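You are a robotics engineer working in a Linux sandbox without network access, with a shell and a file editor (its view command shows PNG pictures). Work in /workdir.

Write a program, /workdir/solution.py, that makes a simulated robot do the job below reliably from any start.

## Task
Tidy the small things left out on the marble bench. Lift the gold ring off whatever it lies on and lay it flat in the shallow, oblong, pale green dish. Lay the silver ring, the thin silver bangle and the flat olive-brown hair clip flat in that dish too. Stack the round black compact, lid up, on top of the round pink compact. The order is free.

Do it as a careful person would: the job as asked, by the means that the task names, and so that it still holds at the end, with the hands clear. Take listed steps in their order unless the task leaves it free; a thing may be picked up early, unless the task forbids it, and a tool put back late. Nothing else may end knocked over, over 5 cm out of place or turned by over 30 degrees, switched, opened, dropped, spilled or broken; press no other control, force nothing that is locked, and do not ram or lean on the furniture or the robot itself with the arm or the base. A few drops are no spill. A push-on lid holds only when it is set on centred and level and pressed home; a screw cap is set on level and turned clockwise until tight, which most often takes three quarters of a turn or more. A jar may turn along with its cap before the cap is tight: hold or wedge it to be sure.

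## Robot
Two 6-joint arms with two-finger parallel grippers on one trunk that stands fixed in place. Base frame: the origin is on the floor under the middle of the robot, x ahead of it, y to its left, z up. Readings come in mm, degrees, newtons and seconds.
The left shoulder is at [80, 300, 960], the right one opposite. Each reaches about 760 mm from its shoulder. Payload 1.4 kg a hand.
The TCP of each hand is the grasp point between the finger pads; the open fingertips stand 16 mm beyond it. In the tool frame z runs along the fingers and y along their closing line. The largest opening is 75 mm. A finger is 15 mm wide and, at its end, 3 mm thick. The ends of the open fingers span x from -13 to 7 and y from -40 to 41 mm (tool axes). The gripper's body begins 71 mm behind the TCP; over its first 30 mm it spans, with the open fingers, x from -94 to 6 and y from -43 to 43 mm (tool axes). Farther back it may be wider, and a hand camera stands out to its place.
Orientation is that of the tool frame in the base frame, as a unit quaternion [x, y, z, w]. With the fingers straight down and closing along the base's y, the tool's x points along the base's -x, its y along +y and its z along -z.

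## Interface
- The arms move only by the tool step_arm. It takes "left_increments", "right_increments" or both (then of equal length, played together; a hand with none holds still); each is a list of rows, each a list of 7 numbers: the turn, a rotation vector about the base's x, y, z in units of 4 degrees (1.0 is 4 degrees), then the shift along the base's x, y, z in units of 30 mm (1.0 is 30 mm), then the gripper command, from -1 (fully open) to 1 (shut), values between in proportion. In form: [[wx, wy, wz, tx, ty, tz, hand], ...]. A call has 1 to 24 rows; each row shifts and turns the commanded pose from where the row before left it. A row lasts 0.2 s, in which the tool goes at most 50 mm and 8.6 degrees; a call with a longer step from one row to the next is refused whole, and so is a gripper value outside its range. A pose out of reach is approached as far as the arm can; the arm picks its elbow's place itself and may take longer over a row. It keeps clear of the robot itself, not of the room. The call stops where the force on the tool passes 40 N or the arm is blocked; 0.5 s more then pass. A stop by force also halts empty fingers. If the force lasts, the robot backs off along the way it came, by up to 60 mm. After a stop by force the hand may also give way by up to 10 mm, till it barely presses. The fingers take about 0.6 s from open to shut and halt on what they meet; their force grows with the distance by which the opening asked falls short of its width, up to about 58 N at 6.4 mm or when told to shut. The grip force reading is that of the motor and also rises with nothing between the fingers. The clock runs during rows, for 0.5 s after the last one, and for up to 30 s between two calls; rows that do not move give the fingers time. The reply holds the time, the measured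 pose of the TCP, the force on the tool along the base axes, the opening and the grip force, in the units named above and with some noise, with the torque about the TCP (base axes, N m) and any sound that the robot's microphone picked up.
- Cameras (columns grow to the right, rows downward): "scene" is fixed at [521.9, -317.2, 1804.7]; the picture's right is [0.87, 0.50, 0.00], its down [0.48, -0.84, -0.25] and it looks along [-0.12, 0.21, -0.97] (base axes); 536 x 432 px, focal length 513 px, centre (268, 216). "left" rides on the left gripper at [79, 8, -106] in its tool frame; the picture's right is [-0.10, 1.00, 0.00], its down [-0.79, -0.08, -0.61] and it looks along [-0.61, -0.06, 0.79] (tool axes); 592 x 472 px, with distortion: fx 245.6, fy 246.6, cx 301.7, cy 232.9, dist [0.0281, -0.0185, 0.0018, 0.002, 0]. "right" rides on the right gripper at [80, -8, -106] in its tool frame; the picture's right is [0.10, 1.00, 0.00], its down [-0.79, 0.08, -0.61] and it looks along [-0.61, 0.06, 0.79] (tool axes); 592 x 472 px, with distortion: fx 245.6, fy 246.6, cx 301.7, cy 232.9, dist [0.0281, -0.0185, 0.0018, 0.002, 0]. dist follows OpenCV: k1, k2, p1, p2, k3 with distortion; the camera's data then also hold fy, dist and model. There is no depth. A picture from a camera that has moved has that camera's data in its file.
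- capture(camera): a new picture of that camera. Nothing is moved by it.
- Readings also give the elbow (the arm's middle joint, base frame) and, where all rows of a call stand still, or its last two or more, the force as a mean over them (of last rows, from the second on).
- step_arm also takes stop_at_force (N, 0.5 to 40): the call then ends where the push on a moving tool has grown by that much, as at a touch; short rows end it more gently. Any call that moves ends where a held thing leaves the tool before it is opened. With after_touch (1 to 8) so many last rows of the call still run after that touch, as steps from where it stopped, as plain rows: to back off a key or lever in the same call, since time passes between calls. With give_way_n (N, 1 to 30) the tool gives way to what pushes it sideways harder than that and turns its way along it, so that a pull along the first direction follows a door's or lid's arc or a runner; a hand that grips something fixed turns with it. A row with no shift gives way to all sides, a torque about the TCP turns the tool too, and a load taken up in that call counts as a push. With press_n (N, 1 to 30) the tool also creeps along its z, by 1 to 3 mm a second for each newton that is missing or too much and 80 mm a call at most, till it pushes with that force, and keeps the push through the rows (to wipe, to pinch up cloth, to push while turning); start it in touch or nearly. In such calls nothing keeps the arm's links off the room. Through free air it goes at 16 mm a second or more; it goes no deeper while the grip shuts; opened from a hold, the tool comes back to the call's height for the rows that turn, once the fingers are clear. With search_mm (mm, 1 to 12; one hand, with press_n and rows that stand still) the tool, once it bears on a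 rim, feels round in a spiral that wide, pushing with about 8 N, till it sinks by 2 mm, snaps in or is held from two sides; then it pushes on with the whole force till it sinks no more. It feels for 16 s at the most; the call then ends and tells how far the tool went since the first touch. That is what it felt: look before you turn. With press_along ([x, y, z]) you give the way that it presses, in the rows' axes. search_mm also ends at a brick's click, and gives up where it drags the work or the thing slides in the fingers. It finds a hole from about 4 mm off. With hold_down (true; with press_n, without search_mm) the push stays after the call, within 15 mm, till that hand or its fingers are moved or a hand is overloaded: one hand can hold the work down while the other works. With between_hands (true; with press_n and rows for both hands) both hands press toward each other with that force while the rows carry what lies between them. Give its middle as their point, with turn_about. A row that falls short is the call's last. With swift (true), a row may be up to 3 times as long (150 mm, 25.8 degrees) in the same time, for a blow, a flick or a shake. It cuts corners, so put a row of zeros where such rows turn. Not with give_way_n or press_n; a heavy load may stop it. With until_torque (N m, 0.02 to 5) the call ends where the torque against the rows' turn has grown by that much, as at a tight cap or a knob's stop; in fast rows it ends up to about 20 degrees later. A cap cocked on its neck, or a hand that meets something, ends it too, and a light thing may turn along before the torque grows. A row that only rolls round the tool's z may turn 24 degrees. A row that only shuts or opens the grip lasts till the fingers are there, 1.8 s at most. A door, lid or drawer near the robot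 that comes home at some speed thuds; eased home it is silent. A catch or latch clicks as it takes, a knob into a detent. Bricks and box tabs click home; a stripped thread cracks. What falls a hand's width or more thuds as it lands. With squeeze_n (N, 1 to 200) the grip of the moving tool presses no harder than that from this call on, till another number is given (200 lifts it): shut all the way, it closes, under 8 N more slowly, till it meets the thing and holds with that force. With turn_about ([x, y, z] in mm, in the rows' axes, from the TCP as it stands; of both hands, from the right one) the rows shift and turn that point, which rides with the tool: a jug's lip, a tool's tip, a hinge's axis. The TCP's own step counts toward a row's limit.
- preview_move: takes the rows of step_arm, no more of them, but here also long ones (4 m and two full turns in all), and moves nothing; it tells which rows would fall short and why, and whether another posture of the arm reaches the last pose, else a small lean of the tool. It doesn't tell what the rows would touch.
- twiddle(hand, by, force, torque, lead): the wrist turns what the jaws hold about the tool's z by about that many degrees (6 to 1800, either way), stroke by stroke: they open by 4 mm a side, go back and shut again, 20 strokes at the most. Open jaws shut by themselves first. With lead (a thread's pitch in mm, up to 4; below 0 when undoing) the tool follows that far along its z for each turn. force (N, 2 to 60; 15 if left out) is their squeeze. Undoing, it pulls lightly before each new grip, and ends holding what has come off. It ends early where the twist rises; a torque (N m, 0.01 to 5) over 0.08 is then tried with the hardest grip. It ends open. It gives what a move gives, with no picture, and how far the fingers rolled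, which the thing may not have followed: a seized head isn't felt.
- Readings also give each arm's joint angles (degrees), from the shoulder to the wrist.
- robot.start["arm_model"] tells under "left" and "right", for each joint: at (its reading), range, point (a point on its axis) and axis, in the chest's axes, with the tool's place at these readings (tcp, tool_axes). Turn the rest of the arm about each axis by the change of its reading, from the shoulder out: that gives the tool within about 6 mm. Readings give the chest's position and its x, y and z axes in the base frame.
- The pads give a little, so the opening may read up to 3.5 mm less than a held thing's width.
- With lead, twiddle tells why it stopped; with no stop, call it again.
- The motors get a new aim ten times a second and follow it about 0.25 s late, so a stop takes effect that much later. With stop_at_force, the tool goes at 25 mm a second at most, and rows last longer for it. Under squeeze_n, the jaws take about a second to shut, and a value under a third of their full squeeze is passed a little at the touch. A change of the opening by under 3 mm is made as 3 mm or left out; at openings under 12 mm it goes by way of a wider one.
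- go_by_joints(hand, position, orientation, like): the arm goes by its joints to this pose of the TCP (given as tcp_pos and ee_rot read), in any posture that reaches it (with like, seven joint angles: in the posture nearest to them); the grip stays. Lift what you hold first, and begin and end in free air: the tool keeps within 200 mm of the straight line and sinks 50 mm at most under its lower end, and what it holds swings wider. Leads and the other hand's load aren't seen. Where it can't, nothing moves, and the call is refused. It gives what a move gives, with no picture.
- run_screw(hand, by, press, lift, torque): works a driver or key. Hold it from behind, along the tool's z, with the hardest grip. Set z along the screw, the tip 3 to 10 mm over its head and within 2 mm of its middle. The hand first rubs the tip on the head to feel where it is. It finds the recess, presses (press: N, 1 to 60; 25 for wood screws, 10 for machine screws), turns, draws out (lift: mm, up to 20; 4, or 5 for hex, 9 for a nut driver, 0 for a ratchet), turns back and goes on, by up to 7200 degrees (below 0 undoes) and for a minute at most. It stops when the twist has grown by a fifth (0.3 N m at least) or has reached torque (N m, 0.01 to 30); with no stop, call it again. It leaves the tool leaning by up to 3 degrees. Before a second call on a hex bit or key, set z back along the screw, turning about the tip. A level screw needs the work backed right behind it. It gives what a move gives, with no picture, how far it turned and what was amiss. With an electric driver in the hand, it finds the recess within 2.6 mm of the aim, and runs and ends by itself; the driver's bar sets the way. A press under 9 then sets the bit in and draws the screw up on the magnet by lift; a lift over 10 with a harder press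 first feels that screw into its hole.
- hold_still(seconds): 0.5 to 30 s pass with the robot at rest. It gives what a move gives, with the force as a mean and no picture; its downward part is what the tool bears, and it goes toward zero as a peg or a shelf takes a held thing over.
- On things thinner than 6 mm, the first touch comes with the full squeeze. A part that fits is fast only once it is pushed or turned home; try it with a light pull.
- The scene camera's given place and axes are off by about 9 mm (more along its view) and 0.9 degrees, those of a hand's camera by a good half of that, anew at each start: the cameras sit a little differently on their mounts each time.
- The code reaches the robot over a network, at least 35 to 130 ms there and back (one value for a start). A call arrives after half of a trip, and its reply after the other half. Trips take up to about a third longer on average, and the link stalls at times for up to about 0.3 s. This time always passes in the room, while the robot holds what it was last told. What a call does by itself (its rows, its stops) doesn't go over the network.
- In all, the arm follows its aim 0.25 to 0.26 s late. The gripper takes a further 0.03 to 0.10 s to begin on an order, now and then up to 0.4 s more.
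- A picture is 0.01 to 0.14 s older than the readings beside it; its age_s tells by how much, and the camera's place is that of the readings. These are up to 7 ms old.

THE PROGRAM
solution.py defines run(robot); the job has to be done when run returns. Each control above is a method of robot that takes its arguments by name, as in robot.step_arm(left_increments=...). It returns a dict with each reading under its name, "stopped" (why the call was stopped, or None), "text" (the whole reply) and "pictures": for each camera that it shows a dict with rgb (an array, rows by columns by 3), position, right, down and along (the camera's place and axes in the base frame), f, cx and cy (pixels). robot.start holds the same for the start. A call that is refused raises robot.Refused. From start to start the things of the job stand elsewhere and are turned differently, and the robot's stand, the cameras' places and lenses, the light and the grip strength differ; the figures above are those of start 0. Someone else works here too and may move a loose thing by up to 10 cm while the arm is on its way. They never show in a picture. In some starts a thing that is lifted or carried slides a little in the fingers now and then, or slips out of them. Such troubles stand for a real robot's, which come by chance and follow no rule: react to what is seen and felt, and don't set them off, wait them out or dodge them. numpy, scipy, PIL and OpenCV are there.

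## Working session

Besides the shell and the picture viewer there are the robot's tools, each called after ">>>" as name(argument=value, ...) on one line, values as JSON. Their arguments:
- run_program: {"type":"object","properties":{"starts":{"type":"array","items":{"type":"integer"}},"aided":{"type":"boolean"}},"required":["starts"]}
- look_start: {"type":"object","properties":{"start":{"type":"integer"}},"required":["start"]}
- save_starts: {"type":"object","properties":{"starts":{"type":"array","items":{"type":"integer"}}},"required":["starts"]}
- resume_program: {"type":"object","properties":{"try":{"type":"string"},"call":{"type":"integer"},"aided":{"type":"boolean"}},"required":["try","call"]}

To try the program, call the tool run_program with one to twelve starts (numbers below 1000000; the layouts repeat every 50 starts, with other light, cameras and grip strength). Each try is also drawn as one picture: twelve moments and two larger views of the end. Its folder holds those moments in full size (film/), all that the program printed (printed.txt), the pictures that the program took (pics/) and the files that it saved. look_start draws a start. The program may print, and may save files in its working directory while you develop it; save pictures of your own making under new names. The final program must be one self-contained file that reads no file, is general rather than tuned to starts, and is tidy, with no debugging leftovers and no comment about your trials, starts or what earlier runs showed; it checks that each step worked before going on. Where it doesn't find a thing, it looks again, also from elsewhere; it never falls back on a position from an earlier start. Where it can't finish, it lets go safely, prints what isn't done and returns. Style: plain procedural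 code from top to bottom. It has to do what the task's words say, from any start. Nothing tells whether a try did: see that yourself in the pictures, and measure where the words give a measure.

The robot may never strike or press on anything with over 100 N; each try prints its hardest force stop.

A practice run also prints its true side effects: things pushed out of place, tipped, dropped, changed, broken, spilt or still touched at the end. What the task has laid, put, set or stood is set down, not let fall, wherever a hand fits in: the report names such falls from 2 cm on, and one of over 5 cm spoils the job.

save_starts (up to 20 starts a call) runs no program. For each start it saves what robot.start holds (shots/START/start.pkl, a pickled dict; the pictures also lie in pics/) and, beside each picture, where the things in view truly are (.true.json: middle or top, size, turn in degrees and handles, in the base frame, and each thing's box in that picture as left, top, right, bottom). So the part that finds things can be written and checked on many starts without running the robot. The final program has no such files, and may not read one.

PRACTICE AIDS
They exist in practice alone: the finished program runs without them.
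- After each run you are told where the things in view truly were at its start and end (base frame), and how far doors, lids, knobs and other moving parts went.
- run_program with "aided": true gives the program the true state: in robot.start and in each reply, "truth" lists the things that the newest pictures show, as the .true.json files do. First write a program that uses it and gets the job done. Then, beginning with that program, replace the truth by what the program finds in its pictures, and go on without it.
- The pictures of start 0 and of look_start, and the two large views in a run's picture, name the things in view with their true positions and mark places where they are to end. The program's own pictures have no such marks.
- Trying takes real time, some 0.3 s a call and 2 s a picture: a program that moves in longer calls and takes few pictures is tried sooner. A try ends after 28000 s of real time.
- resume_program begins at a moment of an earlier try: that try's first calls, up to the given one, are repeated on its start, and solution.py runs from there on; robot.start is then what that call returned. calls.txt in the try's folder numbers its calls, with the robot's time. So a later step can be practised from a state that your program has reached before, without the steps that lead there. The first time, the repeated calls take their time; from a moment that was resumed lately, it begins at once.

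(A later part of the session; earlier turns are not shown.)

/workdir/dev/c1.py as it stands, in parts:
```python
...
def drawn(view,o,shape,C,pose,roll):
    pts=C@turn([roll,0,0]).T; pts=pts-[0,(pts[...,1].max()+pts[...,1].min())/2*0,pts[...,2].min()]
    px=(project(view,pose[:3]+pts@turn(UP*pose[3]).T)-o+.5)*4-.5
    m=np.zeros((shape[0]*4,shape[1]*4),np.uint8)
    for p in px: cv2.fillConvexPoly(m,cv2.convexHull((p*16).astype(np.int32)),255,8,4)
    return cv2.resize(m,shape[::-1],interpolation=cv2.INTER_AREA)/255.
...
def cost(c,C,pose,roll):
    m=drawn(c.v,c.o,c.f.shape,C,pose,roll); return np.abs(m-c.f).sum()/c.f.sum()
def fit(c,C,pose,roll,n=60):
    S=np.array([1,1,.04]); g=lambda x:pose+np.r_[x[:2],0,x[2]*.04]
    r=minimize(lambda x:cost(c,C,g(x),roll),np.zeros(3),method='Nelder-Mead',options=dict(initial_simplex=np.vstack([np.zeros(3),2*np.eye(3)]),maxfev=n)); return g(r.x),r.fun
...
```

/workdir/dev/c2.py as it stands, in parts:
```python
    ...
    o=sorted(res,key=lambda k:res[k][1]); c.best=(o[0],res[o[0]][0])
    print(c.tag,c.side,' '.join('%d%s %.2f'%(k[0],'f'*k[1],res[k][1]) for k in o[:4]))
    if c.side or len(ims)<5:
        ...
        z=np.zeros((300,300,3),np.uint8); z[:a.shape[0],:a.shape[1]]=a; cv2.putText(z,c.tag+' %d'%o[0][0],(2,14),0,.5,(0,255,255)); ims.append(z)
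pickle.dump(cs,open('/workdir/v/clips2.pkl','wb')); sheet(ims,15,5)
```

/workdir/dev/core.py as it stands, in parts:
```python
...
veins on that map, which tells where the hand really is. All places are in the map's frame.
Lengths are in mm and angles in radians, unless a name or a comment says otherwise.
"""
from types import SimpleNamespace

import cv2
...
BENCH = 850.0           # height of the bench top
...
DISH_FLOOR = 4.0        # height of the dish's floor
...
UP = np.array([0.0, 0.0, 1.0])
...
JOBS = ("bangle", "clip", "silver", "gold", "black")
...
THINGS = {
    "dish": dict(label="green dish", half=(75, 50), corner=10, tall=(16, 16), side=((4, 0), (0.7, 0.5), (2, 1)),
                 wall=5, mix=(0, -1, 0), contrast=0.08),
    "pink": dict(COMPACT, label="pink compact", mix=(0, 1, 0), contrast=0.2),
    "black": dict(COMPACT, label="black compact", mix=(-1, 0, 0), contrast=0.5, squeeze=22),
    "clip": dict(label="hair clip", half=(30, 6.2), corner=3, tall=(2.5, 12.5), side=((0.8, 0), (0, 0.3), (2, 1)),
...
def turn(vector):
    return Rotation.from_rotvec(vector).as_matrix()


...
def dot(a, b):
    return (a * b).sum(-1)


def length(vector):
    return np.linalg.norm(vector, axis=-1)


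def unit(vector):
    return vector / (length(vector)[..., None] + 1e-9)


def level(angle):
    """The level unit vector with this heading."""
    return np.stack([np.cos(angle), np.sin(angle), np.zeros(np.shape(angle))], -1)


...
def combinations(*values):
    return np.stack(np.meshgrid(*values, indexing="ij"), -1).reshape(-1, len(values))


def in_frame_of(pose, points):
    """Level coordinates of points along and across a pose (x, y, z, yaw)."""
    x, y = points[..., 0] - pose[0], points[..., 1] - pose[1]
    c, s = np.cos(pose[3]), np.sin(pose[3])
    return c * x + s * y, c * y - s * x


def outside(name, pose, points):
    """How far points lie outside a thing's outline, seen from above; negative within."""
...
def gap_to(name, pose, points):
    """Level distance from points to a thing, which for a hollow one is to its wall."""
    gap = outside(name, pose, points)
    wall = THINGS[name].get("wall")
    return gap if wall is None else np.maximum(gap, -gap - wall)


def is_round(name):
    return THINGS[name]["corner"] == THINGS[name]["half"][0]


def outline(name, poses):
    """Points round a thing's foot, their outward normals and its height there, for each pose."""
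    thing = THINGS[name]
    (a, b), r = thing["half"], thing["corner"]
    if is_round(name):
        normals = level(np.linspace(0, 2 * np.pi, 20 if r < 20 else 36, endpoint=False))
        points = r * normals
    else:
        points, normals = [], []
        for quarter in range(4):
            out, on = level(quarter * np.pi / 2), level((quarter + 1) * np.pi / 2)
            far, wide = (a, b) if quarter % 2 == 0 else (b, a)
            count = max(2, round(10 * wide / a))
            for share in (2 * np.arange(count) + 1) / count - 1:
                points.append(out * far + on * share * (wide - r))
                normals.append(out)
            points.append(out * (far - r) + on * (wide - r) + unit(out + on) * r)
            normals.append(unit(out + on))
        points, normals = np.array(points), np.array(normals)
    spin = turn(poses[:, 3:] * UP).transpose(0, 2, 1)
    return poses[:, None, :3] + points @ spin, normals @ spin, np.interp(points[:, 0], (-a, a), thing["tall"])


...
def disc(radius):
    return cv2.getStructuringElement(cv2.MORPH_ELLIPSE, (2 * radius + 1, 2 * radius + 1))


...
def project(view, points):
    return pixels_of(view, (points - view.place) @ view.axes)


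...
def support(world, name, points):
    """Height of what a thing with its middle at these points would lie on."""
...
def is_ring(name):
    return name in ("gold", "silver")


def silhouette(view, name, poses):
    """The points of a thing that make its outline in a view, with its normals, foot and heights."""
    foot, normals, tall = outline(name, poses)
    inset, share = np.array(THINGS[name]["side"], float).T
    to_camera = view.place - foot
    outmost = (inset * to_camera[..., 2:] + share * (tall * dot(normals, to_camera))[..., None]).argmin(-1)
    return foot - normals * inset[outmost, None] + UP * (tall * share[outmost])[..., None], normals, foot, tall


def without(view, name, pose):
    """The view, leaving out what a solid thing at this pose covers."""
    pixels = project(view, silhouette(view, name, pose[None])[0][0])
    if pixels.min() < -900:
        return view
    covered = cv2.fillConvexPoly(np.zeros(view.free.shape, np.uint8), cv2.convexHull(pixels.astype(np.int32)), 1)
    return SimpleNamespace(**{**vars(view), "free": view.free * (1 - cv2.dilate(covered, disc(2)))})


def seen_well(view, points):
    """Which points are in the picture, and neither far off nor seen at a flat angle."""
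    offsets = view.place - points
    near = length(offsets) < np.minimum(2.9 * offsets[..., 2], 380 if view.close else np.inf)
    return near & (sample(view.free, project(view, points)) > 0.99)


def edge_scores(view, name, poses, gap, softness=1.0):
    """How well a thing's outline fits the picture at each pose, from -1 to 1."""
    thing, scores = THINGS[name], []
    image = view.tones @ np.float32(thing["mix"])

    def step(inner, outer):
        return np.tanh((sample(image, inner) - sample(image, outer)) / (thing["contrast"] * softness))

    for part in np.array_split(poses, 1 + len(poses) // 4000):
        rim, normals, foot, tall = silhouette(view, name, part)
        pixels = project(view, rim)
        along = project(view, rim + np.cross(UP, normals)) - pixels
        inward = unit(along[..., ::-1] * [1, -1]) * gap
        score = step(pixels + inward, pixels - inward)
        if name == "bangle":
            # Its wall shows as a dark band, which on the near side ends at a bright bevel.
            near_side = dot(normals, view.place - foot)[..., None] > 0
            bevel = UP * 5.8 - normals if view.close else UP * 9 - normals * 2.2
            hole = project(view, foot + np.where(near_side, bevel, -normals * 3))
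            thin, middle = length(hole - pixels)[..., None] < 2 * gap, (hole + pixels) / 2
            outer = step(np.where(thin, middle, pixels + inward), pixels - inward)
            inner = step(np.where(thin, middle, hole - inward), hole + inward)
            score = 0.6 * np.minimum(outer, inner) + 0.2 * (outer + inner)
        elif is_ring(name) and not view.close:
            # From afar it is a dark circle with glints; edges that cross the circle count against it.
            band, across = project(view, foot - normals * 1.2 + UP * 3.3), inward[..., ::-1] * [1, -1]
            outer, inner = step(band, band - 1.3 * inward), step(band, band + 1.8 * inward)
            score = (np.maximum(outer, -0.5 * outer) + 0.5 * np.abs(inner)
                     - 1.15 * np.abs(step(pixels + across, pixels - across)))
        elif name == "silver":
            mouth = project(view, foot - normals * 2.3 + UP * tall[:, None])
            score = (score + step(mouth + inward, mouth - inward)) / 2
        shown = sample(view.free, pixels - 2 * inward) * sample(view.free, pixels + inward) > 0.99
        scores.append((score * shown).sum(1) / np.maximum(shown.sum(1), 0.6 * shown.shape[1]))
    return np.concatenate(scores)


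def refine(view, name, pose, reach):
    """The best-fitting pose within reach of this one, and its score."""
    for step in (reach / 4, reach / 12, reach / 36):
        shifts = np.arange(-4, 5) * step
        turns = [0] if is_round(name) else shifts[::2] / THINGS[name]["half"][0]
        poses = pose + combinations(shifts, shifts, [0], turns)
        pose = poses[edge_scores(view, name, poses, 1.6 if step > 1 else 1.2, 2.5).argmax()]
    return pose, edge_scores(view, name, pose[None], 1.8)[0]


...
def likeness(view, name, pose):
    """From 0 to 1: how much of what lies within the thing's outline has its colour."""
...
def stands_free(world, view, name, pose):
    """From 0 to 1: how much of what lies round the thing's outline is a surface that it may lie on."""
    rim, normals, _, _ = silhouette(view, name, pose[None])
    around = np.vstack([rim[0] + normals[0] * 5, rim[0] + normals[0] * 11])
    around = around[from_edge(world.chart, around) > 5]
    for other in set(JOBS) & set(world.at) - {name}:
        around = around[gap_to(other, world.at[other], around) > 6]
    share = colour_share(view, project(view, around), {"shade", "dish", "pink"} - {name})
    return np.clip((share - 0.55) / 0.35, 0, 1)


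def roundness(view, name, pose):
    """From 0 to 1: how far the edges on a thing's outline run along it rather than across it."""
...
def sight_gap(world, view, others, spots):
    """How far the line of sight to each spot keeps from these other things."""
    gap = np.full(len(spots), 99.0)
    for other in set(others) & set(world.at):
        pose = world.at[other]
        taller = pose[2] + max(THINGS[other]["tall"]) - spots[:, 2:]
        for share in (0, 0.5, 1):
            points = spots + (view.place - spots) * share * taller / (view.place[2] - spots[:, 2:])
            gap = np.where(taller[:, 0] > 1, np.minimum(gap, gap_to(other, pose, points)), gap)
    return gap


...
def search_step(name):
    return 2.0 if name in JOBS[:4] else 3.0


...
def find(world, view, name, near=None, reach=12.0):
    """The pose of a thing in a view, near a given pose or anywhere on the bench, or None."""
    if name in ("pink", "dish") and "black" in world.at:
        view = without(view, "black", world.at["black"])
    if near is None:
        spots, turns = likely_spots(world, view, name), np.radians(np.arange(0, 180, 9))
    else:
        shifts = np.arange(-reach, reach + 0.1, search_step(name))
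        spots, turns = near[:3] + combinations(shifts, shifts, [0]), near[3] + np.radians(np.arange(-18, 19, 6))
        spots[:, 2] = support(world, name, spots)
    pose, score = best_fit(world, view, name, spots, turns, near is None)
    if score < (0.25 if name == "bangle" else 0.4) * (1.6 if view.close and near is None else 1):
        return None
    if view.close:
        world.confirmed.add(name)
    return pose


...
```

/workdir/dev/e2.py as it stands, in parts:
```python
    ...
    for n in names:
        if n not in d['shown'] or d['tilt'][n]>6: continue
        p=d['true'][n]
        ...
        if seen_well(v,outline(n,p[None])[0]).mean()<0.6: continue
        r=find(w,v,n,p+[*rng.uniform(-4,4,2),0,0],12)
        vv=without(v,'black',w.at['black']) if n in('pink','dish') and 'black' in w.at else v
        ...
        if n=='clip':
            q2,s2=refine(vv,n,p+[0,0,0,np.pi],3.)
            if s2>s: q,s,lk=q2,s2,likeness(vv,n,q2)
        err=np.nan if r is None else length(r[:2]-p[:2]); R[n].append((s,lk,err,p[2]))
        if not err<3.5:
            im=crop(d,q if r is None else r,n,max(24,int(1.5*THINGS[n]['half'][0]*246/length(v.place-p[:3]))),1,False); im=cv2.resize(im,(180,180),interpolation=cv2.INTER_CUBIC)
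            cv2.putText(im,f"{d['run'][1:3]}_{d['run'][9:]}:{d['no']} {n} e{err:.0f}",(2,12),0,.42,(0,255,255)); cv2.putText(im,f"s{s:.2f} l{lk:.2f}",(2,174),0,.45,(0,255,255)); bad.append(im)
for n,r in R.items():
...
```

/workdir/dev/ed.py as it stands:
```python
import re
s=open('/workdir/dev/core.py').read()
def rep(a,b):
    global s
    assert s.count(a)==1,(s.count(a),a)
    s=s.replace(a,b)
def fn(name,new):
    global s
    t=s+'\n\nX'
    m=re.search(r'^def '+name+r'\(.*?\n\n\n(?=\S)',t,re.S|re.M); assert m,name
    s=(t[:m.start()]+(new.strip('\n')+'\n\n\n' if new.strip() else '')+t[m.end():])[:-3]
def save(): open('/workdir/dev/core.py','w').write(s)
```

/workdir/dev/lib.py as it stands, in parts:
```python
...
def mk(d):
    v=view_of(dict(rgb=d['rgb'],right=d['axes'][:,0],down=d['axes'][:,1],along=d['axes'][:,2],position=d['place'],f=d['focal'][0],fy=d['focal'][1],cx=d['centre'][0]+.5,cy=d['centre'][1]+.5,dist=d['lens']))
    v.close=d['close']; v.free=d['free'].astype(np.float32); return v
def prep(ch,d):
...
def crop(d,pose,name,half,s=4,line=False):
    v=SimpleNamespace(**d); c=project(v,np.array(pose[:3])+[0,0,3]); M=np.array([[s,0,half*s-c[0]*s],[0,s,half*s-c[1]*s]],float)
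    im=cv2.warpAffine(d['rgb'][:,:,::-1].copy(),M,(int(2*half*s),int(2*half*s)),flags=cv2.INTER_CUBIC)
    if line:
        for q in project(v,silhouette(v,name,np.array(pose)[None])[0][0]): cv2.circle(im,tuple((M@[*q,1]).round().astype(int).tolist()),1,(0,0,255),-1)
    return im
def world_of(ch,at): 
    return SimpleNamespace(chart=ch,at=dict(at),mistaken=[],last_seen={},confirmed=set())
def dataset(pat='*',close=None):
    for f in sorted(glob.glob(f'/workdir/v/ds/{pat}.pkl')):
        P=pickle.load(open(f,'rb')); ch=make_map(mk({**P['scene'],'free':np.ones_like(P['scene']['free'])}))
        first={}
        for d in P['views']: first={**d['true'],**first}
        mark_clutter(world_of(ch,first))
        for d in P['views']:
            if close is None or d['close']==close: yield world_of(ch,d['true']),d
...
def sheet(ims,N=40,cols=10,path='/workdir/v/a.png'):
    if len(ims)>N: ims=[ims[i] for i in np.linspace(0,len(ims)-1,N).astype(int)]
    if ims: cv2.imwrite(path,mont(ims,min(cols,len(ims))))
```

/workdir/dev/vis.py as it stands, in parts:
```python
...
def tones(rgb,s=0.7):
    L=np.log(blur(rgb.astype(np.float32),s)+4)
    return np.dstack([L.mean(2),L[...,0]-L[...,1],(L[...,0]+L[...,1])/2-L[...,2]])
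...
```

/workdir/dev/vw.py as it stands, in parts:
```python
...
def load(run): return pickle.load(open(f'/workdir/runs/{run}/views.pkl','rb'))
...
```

View /workdir/v/a.png

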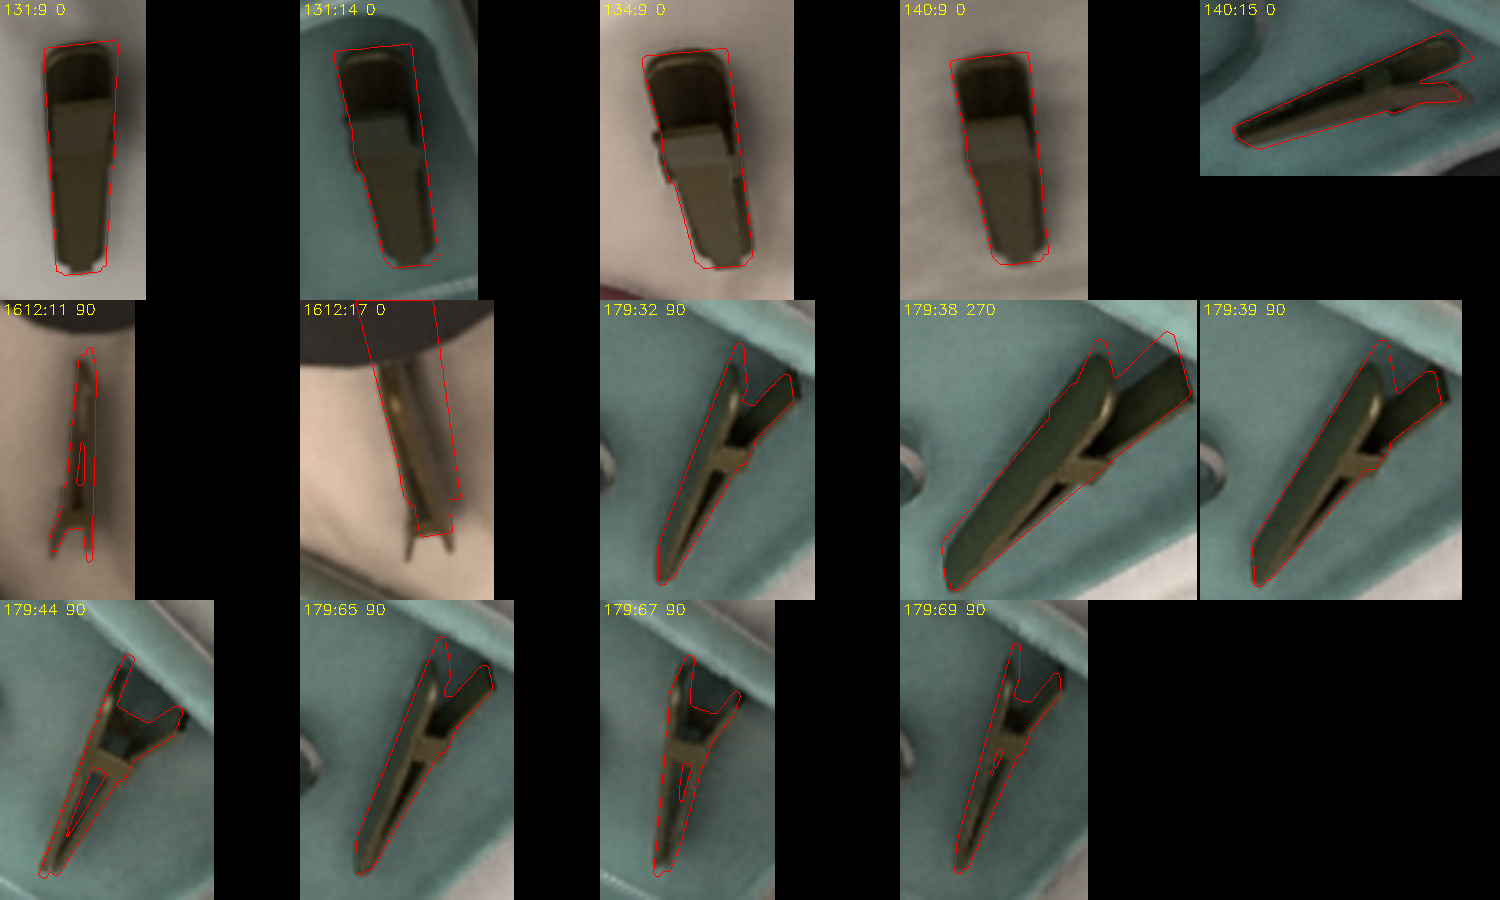

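```bash
cd /workdir; cat > dev/c3.py <<'E'
from c1 import *
cs=pickle.load(open('/workdir/v/clips2.pkl','rb'))
def parts(q):
    L,ch,hb,he,tb, f,wf,up,wp,hj,th, ul,wl,hl, uc,hc,wc0,wc=q
    S=[[(-L,0,he,tb),(ch-L,0,hb,tb),(L-ch,0,hb,tb),(L,0,he,tb)],
       [(f,wf,hj,th),(up,wp,hj,th)]*2,[(up,wp,hl,th),(ul,wl,hl,th)]*2,[(up-uc,wc0,hc,wc),(up+uc,wc0,hc,wc)]*2]
    return np.array([[(u,s*h,w+t) for u,w,h,tt in p for s in(-1,1) for t in(0,tt)] for p in S],float)
q=np.array([29.5,3,6,3.5,1.6, -29,2,14,6,5,1.5, 27,11,4.5, 3,6,0,8.])
use=[c for c in cs if (c.side and c.tag[:2]=='17') or (not c.side and cost(c,parts(q),c.best[1],0)<.3)]
for c in use: c.roll=np.pi/2 if c.side else 0; c.p=c.t.copy() if c.side else c.best[1]
for it in range(7):
    C=parts(q)
    for c in use: c.p,c.c=fit(c,C,c.p,c.roll,50)
    F=lambda q:(lambda C:sum(cost(c,C,c.p,c.roll)*(3 if c.side else 1) for c in use))(parts(q))
    best=F(q)
    for k in list(range(len(q)))*2:
        for s in (.8,-.8,.25,-.25):
            r=q.copy(); r[k]+=s; v=F(r)
            if v<best: best,q=v,r
    print(round(best,2),np.round(q,1).tolist())
C=parts(q); ims=[]
for c in cs:
    res={(roll,flip>0):fit(c,C,c.t+[0,0,0,flip],np.radians(roll),60) for roll in (0,90,180,270) for flip in (0,np.pi)}
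    o=sorted(res,key=lambda k:res[k][1])
    if c.side or o[0]!=(0,False): print(c.tag,c.side,' '.join('%d%s %.2f'%(k[0],'f'*k[1],res[k][1]) for k in o[:4]))
    if c.side or len(ims)<5 or c.tag=='1519:9':
        m=drawn(c.v,c.o,c.f.shape,C,res[o[0]][0],np.radians(o[0][0])); s=300/max(c.f.shape)
        a=cv2.resize(np.hstack([c.rgb[:,:,::-1]]).copy(),None,fx=s,fy=s,interpolation=cv2.INTER_CUBIC); b=cv2.resize(m,a.shape[1::-1])
        k,_=cv2.findContours((b>.5).astype(np.uint8),cv2.RETR_LIST,cv2.CHAIN_APPROX_NONE); cv2.drawContours(a,k,-1,(0,0,255),1)
        z=np.zeros((300,300,3),np.uint8); z[:a.shape[0],:a.shape[1]]=a; cv2.putText(z,c.tag+' %d'%o[0][0],(2,14),0,.5,(0,255,255)); ims.append(z)
sheet(ims,15,5)
E
time python3 dev/c3.py
```

```text
6.94 [29.5, 3.0, 6.0, 3.0, 1.9, -26.9, 0.9, 13.8, 6.0, 4.8, 2.3, 28.3, 11.0, 4.5, 4.6, 6.0, 0.5, 8.0]
6.49 [29.5, 3.0, 6.0, 3.0, 1.9, -25.0, 0.6, 14.3, 5.8, 4.5, 2.6, 28.6, 11.2, 4.5, 4.6, 6.0, 0.5, 8.0]
6.32 [29.5, 3.0, 6.0, 3.0, 1.9, -25.6, 0.6, 14.3, 5.8, 4.2, 2.6, 28.8, 11.2, 4.5, 4.6, 6.0, 0.5, 8.0]
6.28 [29.5, 3.0, 6.0, 3.0, 1.9, -26.6, 0.6, 14.3, 5.8, 4.0, 2.6, 28.8, 11.2, 4.5, 4.6, 6.0, 0.5, 8.0]
6.27 [29.5, 3.0, 6.0, 3.0, 1.9, -26.6, 0.6, 14.3, 5.8, 4.0, 2.6, 28.8, 11.2, 4.5, 4.6, 6.0, 0.5, 8.0]
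6.26 [29.5, 3.0, 6.0, 3.0, 1.9, -26.6, 0.6, 14.3, 5.8, 4.0, 2.6, 28.8, 11.2, 4.5, 4.6, 6.0, 0.5, 8.0]
6.26 [29.5, 3.0, 6.0, 3.0, 1.9, -26.6, 0.6, 14.3, 5.8, 4.0, 2.6, 28.8, 11.2, 4.5, 4.6, 6.0, 0.5, 8.0]
1612:11 True 90 0.59 0f 0.60 270 0.62 180 0.63
1612:17 True 0 0.47 180f 0.50 0f 0.53 180 0.54
179:32 True 90 0.16 270 0.25 0 0.44 180f 0.52
179:38 True 90 0.08 270 0.19 0 0.25 180 0.35
179:39 True 90 0.09 270 0.22 0 0.27 180 0.38
179:44 True 90 0.18 270 0.28 0 0.50 180f 0.57
179:65 True 90 0.14 270 0.23 0 0.39 180f 0.47
179:67 True 90 0.21 270 0.31 0 0.41 180f 0.46
179:69 True 90 0.16 270 0.24 0 0.47 180f 0.52
real	0m10.852s
user	0m10.887s
sys	0m0.053s
```

```bash
cd /workdir
ls runs/017_start9; grep -rl "flat" runs/017_start9 runs/016_start12 --include=*.txt --include=*.json | head; grep -h "PICK clip" runs/01[4-7]*/trace.txt | awk '{print $5,$6}' | tr '\n' ';'; cat dev/vw.py dev/e5.py dev/e4.py
```

```text
calls.txt
film
film.png
pics
printed.txt
solution.py
trace.txt
views.pkl
True 12.00;True 12.00;True 12.20;True 12.10;True 59.50;True 12.30;True 12.40;True 12.20;True 12.00;True 12.00;True 12.30;True 12.30;True 12.10;True 12.30;True 11.40;True 12.20;True 11.90;True 12.10;True 11.90;True 12.40;True 12.30;True 12.00;True 12.30;True 59.50;True 12.20;True 12.20;True 12.00;# view dev pictures: python3 dev/vw.py RUN out.png v1 v2 ... [-r raw] [-s scale]
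import sys,pickle; sys.path.insert(0,'/workdir/dev')
from core import *; from mont import mont
def load(run): return pickle.load(open(f'/workdir/runs/{run}/views.pkl','rb'))
def draw(d,raw=False,s=1,crop=None):
    v=SimpleNamespace(**d); im=cv2.resize(d['rgb'][:,:,::-1].copy(),None,fx=s,fy=s,interpolation=cv2.INTER_CUBIC)
    if not raw:
        cs,_=cv2.findContours(cv2.resize(d['free'],None,fx=s,fy=s),cv2.RETR_LIST,cv2.CHAIN_APPROX_NONE); cv2.drawContours(im,cs,-1,(255,128,0),1)
        def o(n,p,c):
            for q in project(v,silhouette(v,n,p[None])[0][0]):
                if np.abs(q).max()<900: cv2.circle(im,tuple(((q+.5)*s).astype(int).tolist()),1,c,-1)
        for n,p in d['at'].items(): o(n,p,(0,255,255))
        for n,near,r in d['finds']:
            if r is not None: o(n,r,(0,0,255))
    if crop: im=im[int(crop[1]*s):int(crop[3]*s),int(crop[0]*s):int(crop[2]*s)].copy()
    return im
if __name__=='__main__':
    a=sys.argv[1:]; raw='-r' in a; a=[x for x in a if x!='-r']; s=1; crop=None; cols=3
    if '-s' in a: i=a.index('-s'); s=float(a[i+1]); del a[i:i+2]
    if '-n' in a: i=a.index('-n'); cols=int(a[i+1]); del a[i:i+2]
    if '-c' in a: i=a.index('-c'); crop=eval(a[i+1]); del a[i:i+2]
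    D=load(a[0]); ims=[]
    for k in a[2:]:
        if ':' in k: r,k=k.split(':'); D=load(r)
        im=draw(D['views'][int(k)],raw,s,crop); cv2.putText(im,k,(4,16),0,.6,(0,255,0),2); ims.append(im)
    cv2.imwrite(a[1],mont(ims,min(cols,len(ims))))
# whole-view search in labelled hand views: e5.py names stride out [pattern]
from lib import *
cv2.setNumThreads(1)
names=sys.argv[1].split(','); R={n:[] for n in names}; bad=[]; tu=np.radians(np.arange(0,180,9))
for k,(w,d) in enumerate(dataset(sys.argv[4] if len(sys.argv)>4 else '*',True)):
    if k%int(sys.argv[2]) or d['tips'][2]<910: continue
    v0=prep(w.chart,d); w.confirmed=set(THINGS)
    for n in names:
        if n not in w.at: continue
        v=without(v0,'black',w.at['black']) if n in('pink','dish') and 'black' in w.at else v0
        t=w.at[n]; sp=likely_spots(w,v,n); near=length(sp[:,:2]-t[:2])<max(15,THINGS[n]['half'][0])
        well=n in d['shown'] and d['tilt'][n]<6 and seen_well(v0,outline(n,t[None])[0]).mean()>.8
        (p,s),(q,f)=best_fit(w,v,n,sp[near],tu,True),best_fit(w,v,n,sp[~near],tu,True)
        e=np.nan if p is None else length(p[:2]-t[:2]); R[n].append((s if well else np.nan,f,e if well else np.nan)); tag=f"{d['run'][1:3]}_{d['run'][9:]}:{d['no']} {n}"
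        if well and (s<.4 or e>5): bad.append(thumb(d,t,n,tag+' T',f"s{s:.2f} e{e:.0f} l{likeness(v,n,t):.1f} f{stands_free(w,v,n,t):.1f}"))
        if f>.45 and q is not None: bad.append(thumb(d,q,n,tag+' F',f"FALSE {f:.2f}"))
for n,r in R.items():
    r=np.array(r); print(n,len(r),np.isfinite(r[:,0]).sum(),'true 0/10/25/50',np.round(np.nanpercentile(r[:,0],[0,10,25,50]),2),'false 50/90/max',np.round(np.percentile(r[:,1],[50,90,100]),2),'err',np.round(np.nanpercentile(r[:,2],[50,90,100]),1))
print(len(bad)); sheet(bad,30,10,sys.argv[3])
# first survey on the saved scene pictures:  e4.py names
from lib import *
S=pickle.load(open('v/scenes.pkl','rb')); P=[]
for d in S:
    v=mk(d); ch=make_map(v); guess=d['true']['dish'][0]-187
    if abs(np.polyval(ch.edge,0)-guess)>12 or abs(ch.edge[0])>.04: ch.edge=np.array([0,guess])
    P.append((d,v,ch))
def test(names):
  bad=[]; R={n:[] for n in names}
  for d,v,ch in P:
    for n in names:
        ks=list(THINGS); w=world_of(SimpleNamespace(**{**vars(ch),'occupied':ch.occupied.copy()}),{k:d['true'][k] for k in ks[:ks.index(n)]}); mark_clutter(w)
        sp=likely_spots(w,v,n); t=d['true'][n]; near=length(sp[:,:2]-t[:2])<max(15,THINGS[n]['half'][0]); tu=np.radians(np.arange(0,180,9))
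        (p,s),(q,f)=best_fit(w,v,n,sp[near],tu,True),best_fit(w,v,n,sp[~near],tu,True)
        e=np.nan if p is None else length(p[:2]-t[:2]); R[n].append((s,f,e))
        if s<.45 or e>5: bad.append(thumb(d,t,n,f"{d['n']} {n} T",f"s{s:.2f} e{e:.0f} l{likeness(v,n,t):.1f} f{stands_free(w,v,n,t):.1f}"))
        if f>min(s-.1,.5) and q is not None: bad.append(thumb(d,q,n,f"{d['n']} {n} FALSE",f"f{f:.2f} vs {s:.2f}"))
  for n,r in R.items():
    r=np.array(r); print(n,'true min/10/50',np.round(np.percentile(r[:,0],[0,10,50]),2),'false 50/90/max',np.round(np.percentile(r[:,1],[50,90,100]),2),'err',np.round(np.nanpercentile(r[:,2],[50,90,100]),1),'lost',(r[:,1]>r[:,0]).sum())
  return bad
if __name__=='__main__': sheet(test(sys.argv[1].split(',')),30)
```

```bash
cd /workdir/dev; cp core.py ../bak/core6.py; cat > p.py <<'E'
from ed import *
rep('''Lengths are in mm and angles in radians, unless a name or a comment says otherwise.
''','''Lengths are in mm and angles in radians, unless a name or a comment says otherwise.
A thing's pose is the middle of its foot (x, y, z), its yaw, how steeply it rises along x and y,
and its roll, which is a quarter turn for a clip that stands on its edge.
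''')
rep('''    """Level coordinates of points along and across a pose (x, y, z, yaw)."""''','''    """Level coordinates of points along and across a pose."""''')
rep('''def in_frame_of(''','''def flat_poses(places, yaws):
    return np.c_[places, np.zeros(len(places)) + yaws, np.zeros((len(places), 3))]


def is_flat(pose):
    return length(pose[4:]) < 0.1


def overhang(name, pose):
    """How far the ends of a leaning thing lie above and below its middle."""
    return THINGS[name]["half"][0] * length(pose[4:6])


def top_of(name, pose):
    return pose[2] + max(THINGS[name]["tall"]) + overhang(name, pose)


def in_frame_of(''')
rep('''    """Points round a thing's foot, their outward normals and its height there, for each pose."""''',
'''    """For each pose: points round a thing's foot, their outward normals, its own up and its height there."""''')
rep('''    spin = turn(poses[:, 3:] * UP).transpose(0, 2, 1)
    return poses[:, None, :3] + points @ spin, normals @ spin, np.interp(points[:, 0], (-a, a), thing["tall"])
''','''    tall, on_edge = np.interp(points[:, 0], (-a, a), thing["tall"]), poses[:, 6:] != 0
    points = np.where(on_edge[..., None], points * np.c_[np.ones(len(tall)), tall / (2 * b) + 0.08, 0 * tall], points)
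    spin = (turn(np.c_[poses[:, 5], -poses[:, 4], 0 * poses[:, 0]]) @ turn(poses[:, 3:4] * UP)).transpose(0, 2, 1)
    return poses[:, None, :3] + points @ spin, normals @ spin, spin[:, 2:], np.where(on_edge, 2 * b, tall)
''')
fn('support','''
def surface(world, name, points):
    """Height of what a thing would meet at these points: the bench, or another thing that lies flat on it."""
    height = np.full(points.shape[:-1], BENCH)
    for other, pose in world.at.items():
        if name in JOBS and other != name and is_flat(pose) and pose[2] < BENCH + 6:
            if other == "dish":
                height = np.where(outside(other, pose, points) < 0, np.maximum(height, BENCH + DISH_FLOOR), height)
            if other in ("dish", "pink") or not is_ring(other) and name != "black":
                top = pose[2] + np.mean(THINGS[other]["tall"])
                height = np.where(gap_to(other, pose, points) < 0.3, np.maximum(height, top), height)
    return height


def settle(world, name, poses):
    """These level poses, each raised and tilted as the thing would come to rest there: with its middle lowest."""
    foot, normals, _, _ = outline(name, poses)
    foot = foot - 2.8 * normals
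    foot = np.hstack([foot, (foot + np.roll(foot, 1, 1)) / 2])
    heights, offsets = surface(world, name, foot), (foot - poses[:, None, :3])[..., :2].astype(np.float32)
    poses = np.c_[poses[:, :2], heights.max(1), poses[:, 3:]]
    uneven = np.nonzero(np.ptp(heights, axis=1) > 0)[0]
    steep, uphill = combinations(np.arange(0, 0.75, 0.05), np.radians(np.arange(0, 360, 15))).T
    rises = (steep * level(uphill).T[:2]).astype(np.float32)
    for part in np.array_split(uneven, 1 + len(uneven) // 300):
        middles = (heights[part, :, None].astype(np.float32) - offsets[part] @ rises).max(1)
        poses[part, 2], poses[part, 4:6] = middles.min(1), rises.T[(middles + steep).argmin(1)]
    return poses
''')
fn('silhouette','''
def silhouette(view, name, poses):
    """The points of a thing that make its outline in a view, followed by what outline() gives."""
    foot, normals, up, tall = outline(name, poses)
    inset, share = np.array(THINGS[name]["side"], float).T
    to_camera = view.place - foot
    outmost = (inset * dot(up, to_camera)[..., None] + share * (tall * dot(normals, to_camera))[..., None]).argmin(-1)
    return foot - normals * inset[outmost, None] + up * (tall * share[outmost])[..., None], foot, normals, up, tall
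''')
rep('''        rim, normals, foot, tall = silhouette(view, name, part)
        pixels = project(view, rim)
        along = project(view, rim + np.cross(UP, normals)) - pixels''','''        rim, foot, normals, up, tall = silhouette(view, name, part)
        pixels = project(view, rim)
        along = project(view, rim + np.cross(up, normals)) - pixels''')
rep("bevel = UP * 5.8 - normals if view.close else UP * 9 - normals * 2.2","bevel = up * 5.8 - normals if view.close else up * 9 - normals * 2.2")
rep("foot - normals * 1.2 + UP * 3.3","foot - normals * 1.2 + up * 3.3")
rep("foot - normals * 2.3 + UP * tall[:, None]","foot - normals * 2.3 + up * tall[..., None]")
rep("poses = pose + combinations(shifts, shifts, [0], turns)","poses = pose + combinations(shifts, shifts, [0], turns, [0], [0], [0])")
rep('''    rim, normals, _, _ = silhouette(view, name, pose[None])
    around =''','''    rim, _, normals, _, _ = silhouette(view, name, pose[None])
    around =''')
rep('''    rim, normals, _, _ = silhouette(view, name, pose[None])
    pixels = project(view, rim)
    along = unit(project(view, rim + np.cross(UP, normals)) - pixels) * 1.8''','''    rim, _, normals, up, _ = silhouette(view, name, pose[None])
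    pixels = project(view, rim)
    along = unit(project(view, rim + np.cross(up, normals)) - pixels) * 1.8''')
save()
E
python3 p.py; grep -n "support(" core.py
```

```text
760:    spots[:, 2] = support(world, name, spots)
782:        spots[:, 2] = support(world, name, spots)
```

```bash
cd /workdir/dev; cat > p.py <<'E'
from ed import *
rep('''            if other in ("dish", "pink") or not is_ring(other) and name != "black":
''','''            if not is_ring(other):
''')
rep("taller = pose[2] + max(THINGS[other][\"tall\"]) - spots[:, 2:]","taller = pose[2] + np.mean(THINGS[other][\"tall\"]) - spots[:, 2:]")
fn('best_fit','''
def in_plain_view(world, view, name, poses, anywhere):
    """Which of these poses of a thing would not be hidden by, or mixed up with, the other things."""
    others = set(THINGS) - {name}
    if is_ring(name) and not view.close:
        return sight_gap(world, view, others, poses[:, :3]) > 9
    if is_ring(name) or name == "clip":
        return sight_gap(world, view, others - {"dish", "bangle"}, poses[:, :3]) > (3 if anywhere else -3)
    return sight_gap(world, view, ["black"] * (name == "bangle"), poses[:, :3]) > -15


def trust(world, view, name, pose, anywhere):
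    """From 0 to 1: how far all but its outline speaks for a thing's having this pose."""
    share = likeness(view, name, pose) * (stands_free(world, view, name, pose) if anywhere else 1)
    if is_ring(name) and view.close:
        wanted = np.interp(sight_gap(world, view, set(THINGS) - {name}, pose[None, :3])[0], (6, 12), (0.66, 0.52))
        share *= np.clip(1 + (roundness(view, name, pose) - wanted + 0.08 * (not anywhere)) / 0.08, 0, 1)
    return share * (1 if is_flat(pose) else 0.95)


def best_fit(world, view, name, spots, turns, anywhere):
    """The pose at or near these spots and turns at which a thing fits the picture best, and its score."""
    poses = np.vstack([flat_poses(spots, yaw) for yaw in ([0.0] if is_round(name) else turns)])
    if len(poses) and name in JOBS and (name in world.confirmed or not anywhere):
        poses = settle(world, name, poses)
    poses = poses[in_plain_view(world, view, name, poses, anywhere)]
    best, best_score = None, 0.15
    if not len(poses):
        return best, best_score
    gap = max(1.5, 0.6 * search_step(name) * view.focal[0] / length(spots.mean(0) - view.place))
    scores = edge_scores(view, name, poses, gap)
    flips, rolls = ([0, np.pi], [0, np.pi / 2][:1 + view.close]) if name == "clip" else ([0], [0])
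    for _ in range(3 if not anywhere else 40 if is_ring(name) else 8):
        if scores.max() < 0.5 * best_score:
            break
        pose = poses[scores.argmax()]
        scores[length(poses[:, :2] - pose[:2]) < max(THINGS[name]["half"][1], 10)] = -1
        for start in pose + combinations([0], [0], [0], flips, [0], [0], rolls):
            if likeness(view, name, start) > 0.2:
                fitted, score = refine(view, name, start, 4.0)
                score *= trust(world, view, name, fitted, anywhere)
                if score > best_score:
                    best, best_score = fitted, score
    return best, best_score
''')
rep('''    spots[:, 2] = support(world, name, spots)
    pixels =''','''    spots[:, 2] = surface(world, name, spots)
    pixels =''')
rep('''        spots[:, 2] = support(world, name, spots)
''','')
rep("spots, turns = near[:3] + combinations(shifts, shifts, [0]), near[3] + np.radians(np.arange(-18, 19, 6))",
    "spots = combinations(near[0] + shifts, near[1] + shifts, [BENCH])\n        turns = near[3] + np.radians(np.arange(-18, 19, 6))")
save()
E
python3 p.py
python3 - <<'E'
import re
s=open('/workdir/dev/lib.py').read()
s=s.replace("        first={}\n","        first={}\n        for d in P['views']: d['true']={k:np.r_[p,0,0,0][:7] for k,p in d['true'].items()}\n")
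open('/workdir/dev/lib.py','w').write(s)
s=open('/workdir/dev/e2.py').read()
s=s.replace("0,0],12)","0,0,0,0,0],12)").replace("p+[0,0,0,np.pi]","p+[0,0,0,np.pi,0,0,0]").replace("if not err<3.5:","if not err<3.5 or not is_flat(r):").replace("e{err:.0f}\"","e{err:.0f} {'' if r is None else np.round(r[4:],1)}\"")
s=s.replace("        if n not in d['shown'] or","        w.at={k:q for k,q in d['true'].items() if d['tilt'].get(k,0)<6}\n        if n not in d['shown'] or")
s=s.replace("err,p[2]))","err,p[2],r is not None and not is_flat(r)))").replace("'off',","'notflat',r[:,4].sum(),'off',")
open('/workdir/dev/e2.py','w').write(s)
s=open('/workdir/dev/e4.py').read()
s=s.replace("    v=mk(d); ch","    d['true']={k:np.r_[p,0,0,0][:7] for k,p in d['true'].items()}\n    v=mk(d); ch")
open('/workdir/dev/e4.py','w').write(s)
E
cd ..; time python3 dev/e2.py clip,bangle,black,gold,silver '01*'
```

```text
clip 305 miss 2 notflat 20.0 off 65 err50/90 [1.5 8.1] score 2/10/50 [0.5  0.79 0.96] like 2/10/50 [0.79 1.   1.  ]
bangle 251 miss 6 notflat 0.0 off 4 err50/90 [1.  2.1] score 2/10/50 [0.23 0.42 0.65] like 2/10/50 [1. 1. 1.]
black 172 miss 0 notflat 0.0 off 0 err50/90 [0.7 1.4] score 2/10/50 [0.69 0.82 0.91] like 2/10/50 [1. 1. 1.]
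gold 255 miss 4 notflat 1.0 off 2 err50/90 [0.7 1.5] score 2/10/50 [0.52 0.93 1.  ] like 2/10/50 [1. 1. 1.]
silver 227 miss 5 notflat 0.0 off 11 err50/90 [0.8 2.2] score 2/10/50 [0.39 0.49 0.77] like 2/10/50 [1. 1. 1.]
real	1m49.473s
user	1m46.974s
sys	0m0.985s
```

```bash
cd /workdir; sed -i 's/im=crop(d,q if r is None else r,n,max(24,int(1.5\*THINGS\[n\]\[.half.\]\[0\]\*246\/length(v.place-p\[:3\]))),1,False)/hh=max(24,int(1.5*THINGS[n]["half"][0]*246\/length(v.place-p[:3]))); im=crop(d,q if r is None else r,n,hh,90\/hh,True)/' dev/e2.py; time python3 dev/e2.py clip '01*'
```

```text
clip 305 miss 2 notflat 18.0 off 62 err50/90 [1.5 8.1] score 2/10/50 [0.5  0.79 0.96] like 2/10/50 [0.79 1.   1.  ]
real	1m21.308s
user	1m20.300s
sys	0m0.500s
```

View /workdir/v/a.png

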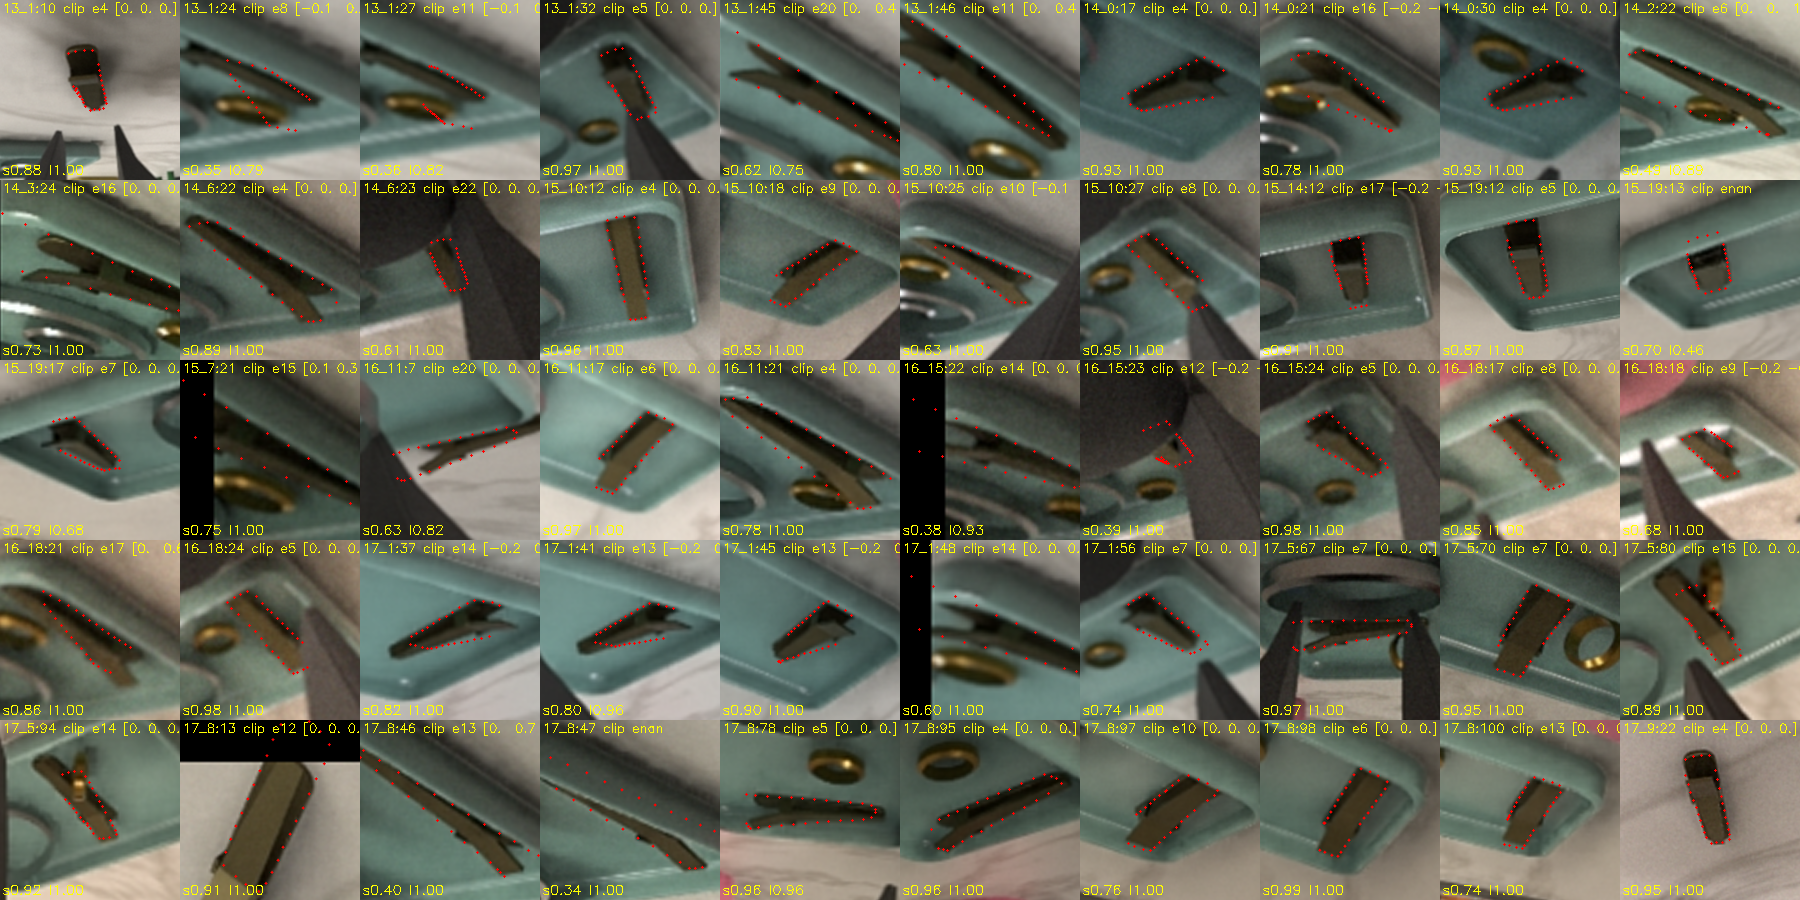

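```bash
cd /workdir/dev; cat > p.py <<'E'
from ed import *
fn('without','''
def without(view, name, pose):
    """The view, leaving out what a thing at this pose covers: for the dish, all but its opening."""
    rim, foot, normals, up, tall = (part[0] for part in silhouette(view, name, pose[None]))
    pixels, covered = project(view, rim), np.zeros(view.free.shape, np.uint8)
    if pixels.min() < -900:
        return view
    cv2.fillConvexPoly(covered, cv2.convexHull(pixels.round().astype(np.int32)), 1)
    if name == "dish":
        opening = project(view, foot - normals * (THINGS[name]["wall"] - 0.5) + up * tall[:, None])
        cv2.fillConvexPoly(covered, cv2.convexHull(opening.round().astype(np.int32)), 0)
    return SimpleNamespace(**{**vars(view), "free": view.free * (1 - cv2.dilate(covered, disc(2)))})
''')
rep('''        turns = near[3] + np.radians(np.arange(-18, 19, 6))
''','''        turns = near[3] + np.radians(np.arange(-18, 19, 6))
        if name == "clip" and is_flat(near) and "dish" in world.at and outside("dish", world.at["dish"], near) < -8:
            view = without(view, "dish", world.at["dish"])
''')
save()
E
python3 p.py; cd ..
cat > dev/mkrel.py <<'E'
# relevant close views of each thing, prepared once -> v/rel_NAME.pkl
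from lib import *
cv2.setNumThreads(1)
out={n:[] for n in JOBS}
for w,d in dataset('01*',True):
    if any(q[2]>875 for k,q in d['true'].items() if k in d['shown']): continue
    v=None
    for n in JOBS:
        if n not in d['shown']: continue
        p=d['true'][n]
        if length(d['tips'][:2]-p[:2])>75: continue
        v=v or prep(w.chart,d)
        if seen_well(v,outline(n,p[None])[0]).mean()<0.6: continue
        vv=SimpleNamespace(**{k:getattr(v,k) for k in('place','axes','focal','centre','lens','close')}); vv.tones=v.tones.astype(np.float16); vv.free=v.free.astype(np.uint8)
        out[n].append(SimpleNamespace(v=vv,d={k:d[k] for k in('rgb','place','axes','focal','centre','lens','close','tilt','tips')},at={k:q for k,q in d['true'].items() if d['tilt'].get(k,0)<6 or k==n},edge=w.chart.edge,tag=f"{d['run'][1:3]}_{d['run'][9:]}:{d['no']}"))
for n in JOBS: pickle.dump(out[n],open(f'/workdir/v/rel_{n}.pkl','wb')); print(n,len(out[n]),sum(c.d['tilt'][n]>6 for c in out[n]))
E
python3 dev/mkrel.py
cat > dev/e8.py <<'E'
# near search on relevant views (incl. leaning): e8.py names
from lib import *
cv2.setNumThreads(1)
def cases(n):
    for c in pickle.load(open(f'/workdir/v/rel_{n}.pkl','rb')):
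        c.v.tones=c.v.tones.astype(np.float32); c.v.free=c.v.free.astype(np.float32); c.w=world_of(SimpleNamespace(edge=c.edge),c.at); c.w.confirmed=set(THINGS); yield c
def show(c,n,r,top,bot):
    hh=max(20,int(1.4*THINGS[n]["half"][0]*246/length(c.v.place-r[:3]))); im=cv2.resize(crop(c.d,r,n,hh,100/hh,True),(200,200))
    cv2.putText(im,top,(2,12),0,.42,(0,255,255)); cv2.putText(im,bot,(2,194),0,.42,(0,255,255)); return im
if __name__=='__main__':
  bad=[]
  for n in sys.argv[1].split(','):
    rng=np.random.default_rng(0); R=[]
    for c in cases(n):
        p=c.at[n]; tilt=c.d['tilt'][n]; r=find(c.w,c.v,n,p+[*rng.uniform(-4,4,2),0,0,0,0,0],12)
        e=np.nan if r is None else length(r[:2]-p[:2]); got=np.nan if r is None else np.degrees(np.arccos(np.cos(length(r[4:6]))*abs(np.cos(r[6]))))
        wrong=(tilt>6)!=(got>6); R.append((e,wrong,tilt>6))
        if not e<4 or wrong or (tilt>6 and len(sys.argv)>2): bad.append(show(c,n,p if r is None else r,f'{c.tag} {n} e{e:.0f}',f'tilt {tilt} got {got:.0f}'))
    R=np.array(R,float)
    for k in (0,1):
        r=R[R[:,2]==k]
        if len(r): print(n,['flat','tilted'][k],len(r),'miss',np.isnan(r[:,0]).sum(),'off',(r[:,0]>4).sum(),'wrong attitude',r[:,1].sum(),'err',np.round(np.nanpercentile(r[:,0],[50,90]),1))
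  print(len(bad)); sheet(bad,36,9)
E
time python3 dev/e8.py clip
```

```text
bangle 141 43
clip 105 15
silver 116 38
gold 85 10
black 116 26
clip flat 90 miss 0 off 4 wrong attitude 0.0 err [1.2 3.4]
clip tilted 15 miss 0 off 11 wrong attitude 4.0 err [ 7.1 13.8]
15
real	0m22.867s
user	0m21.856s
sys	0m0.744s
```

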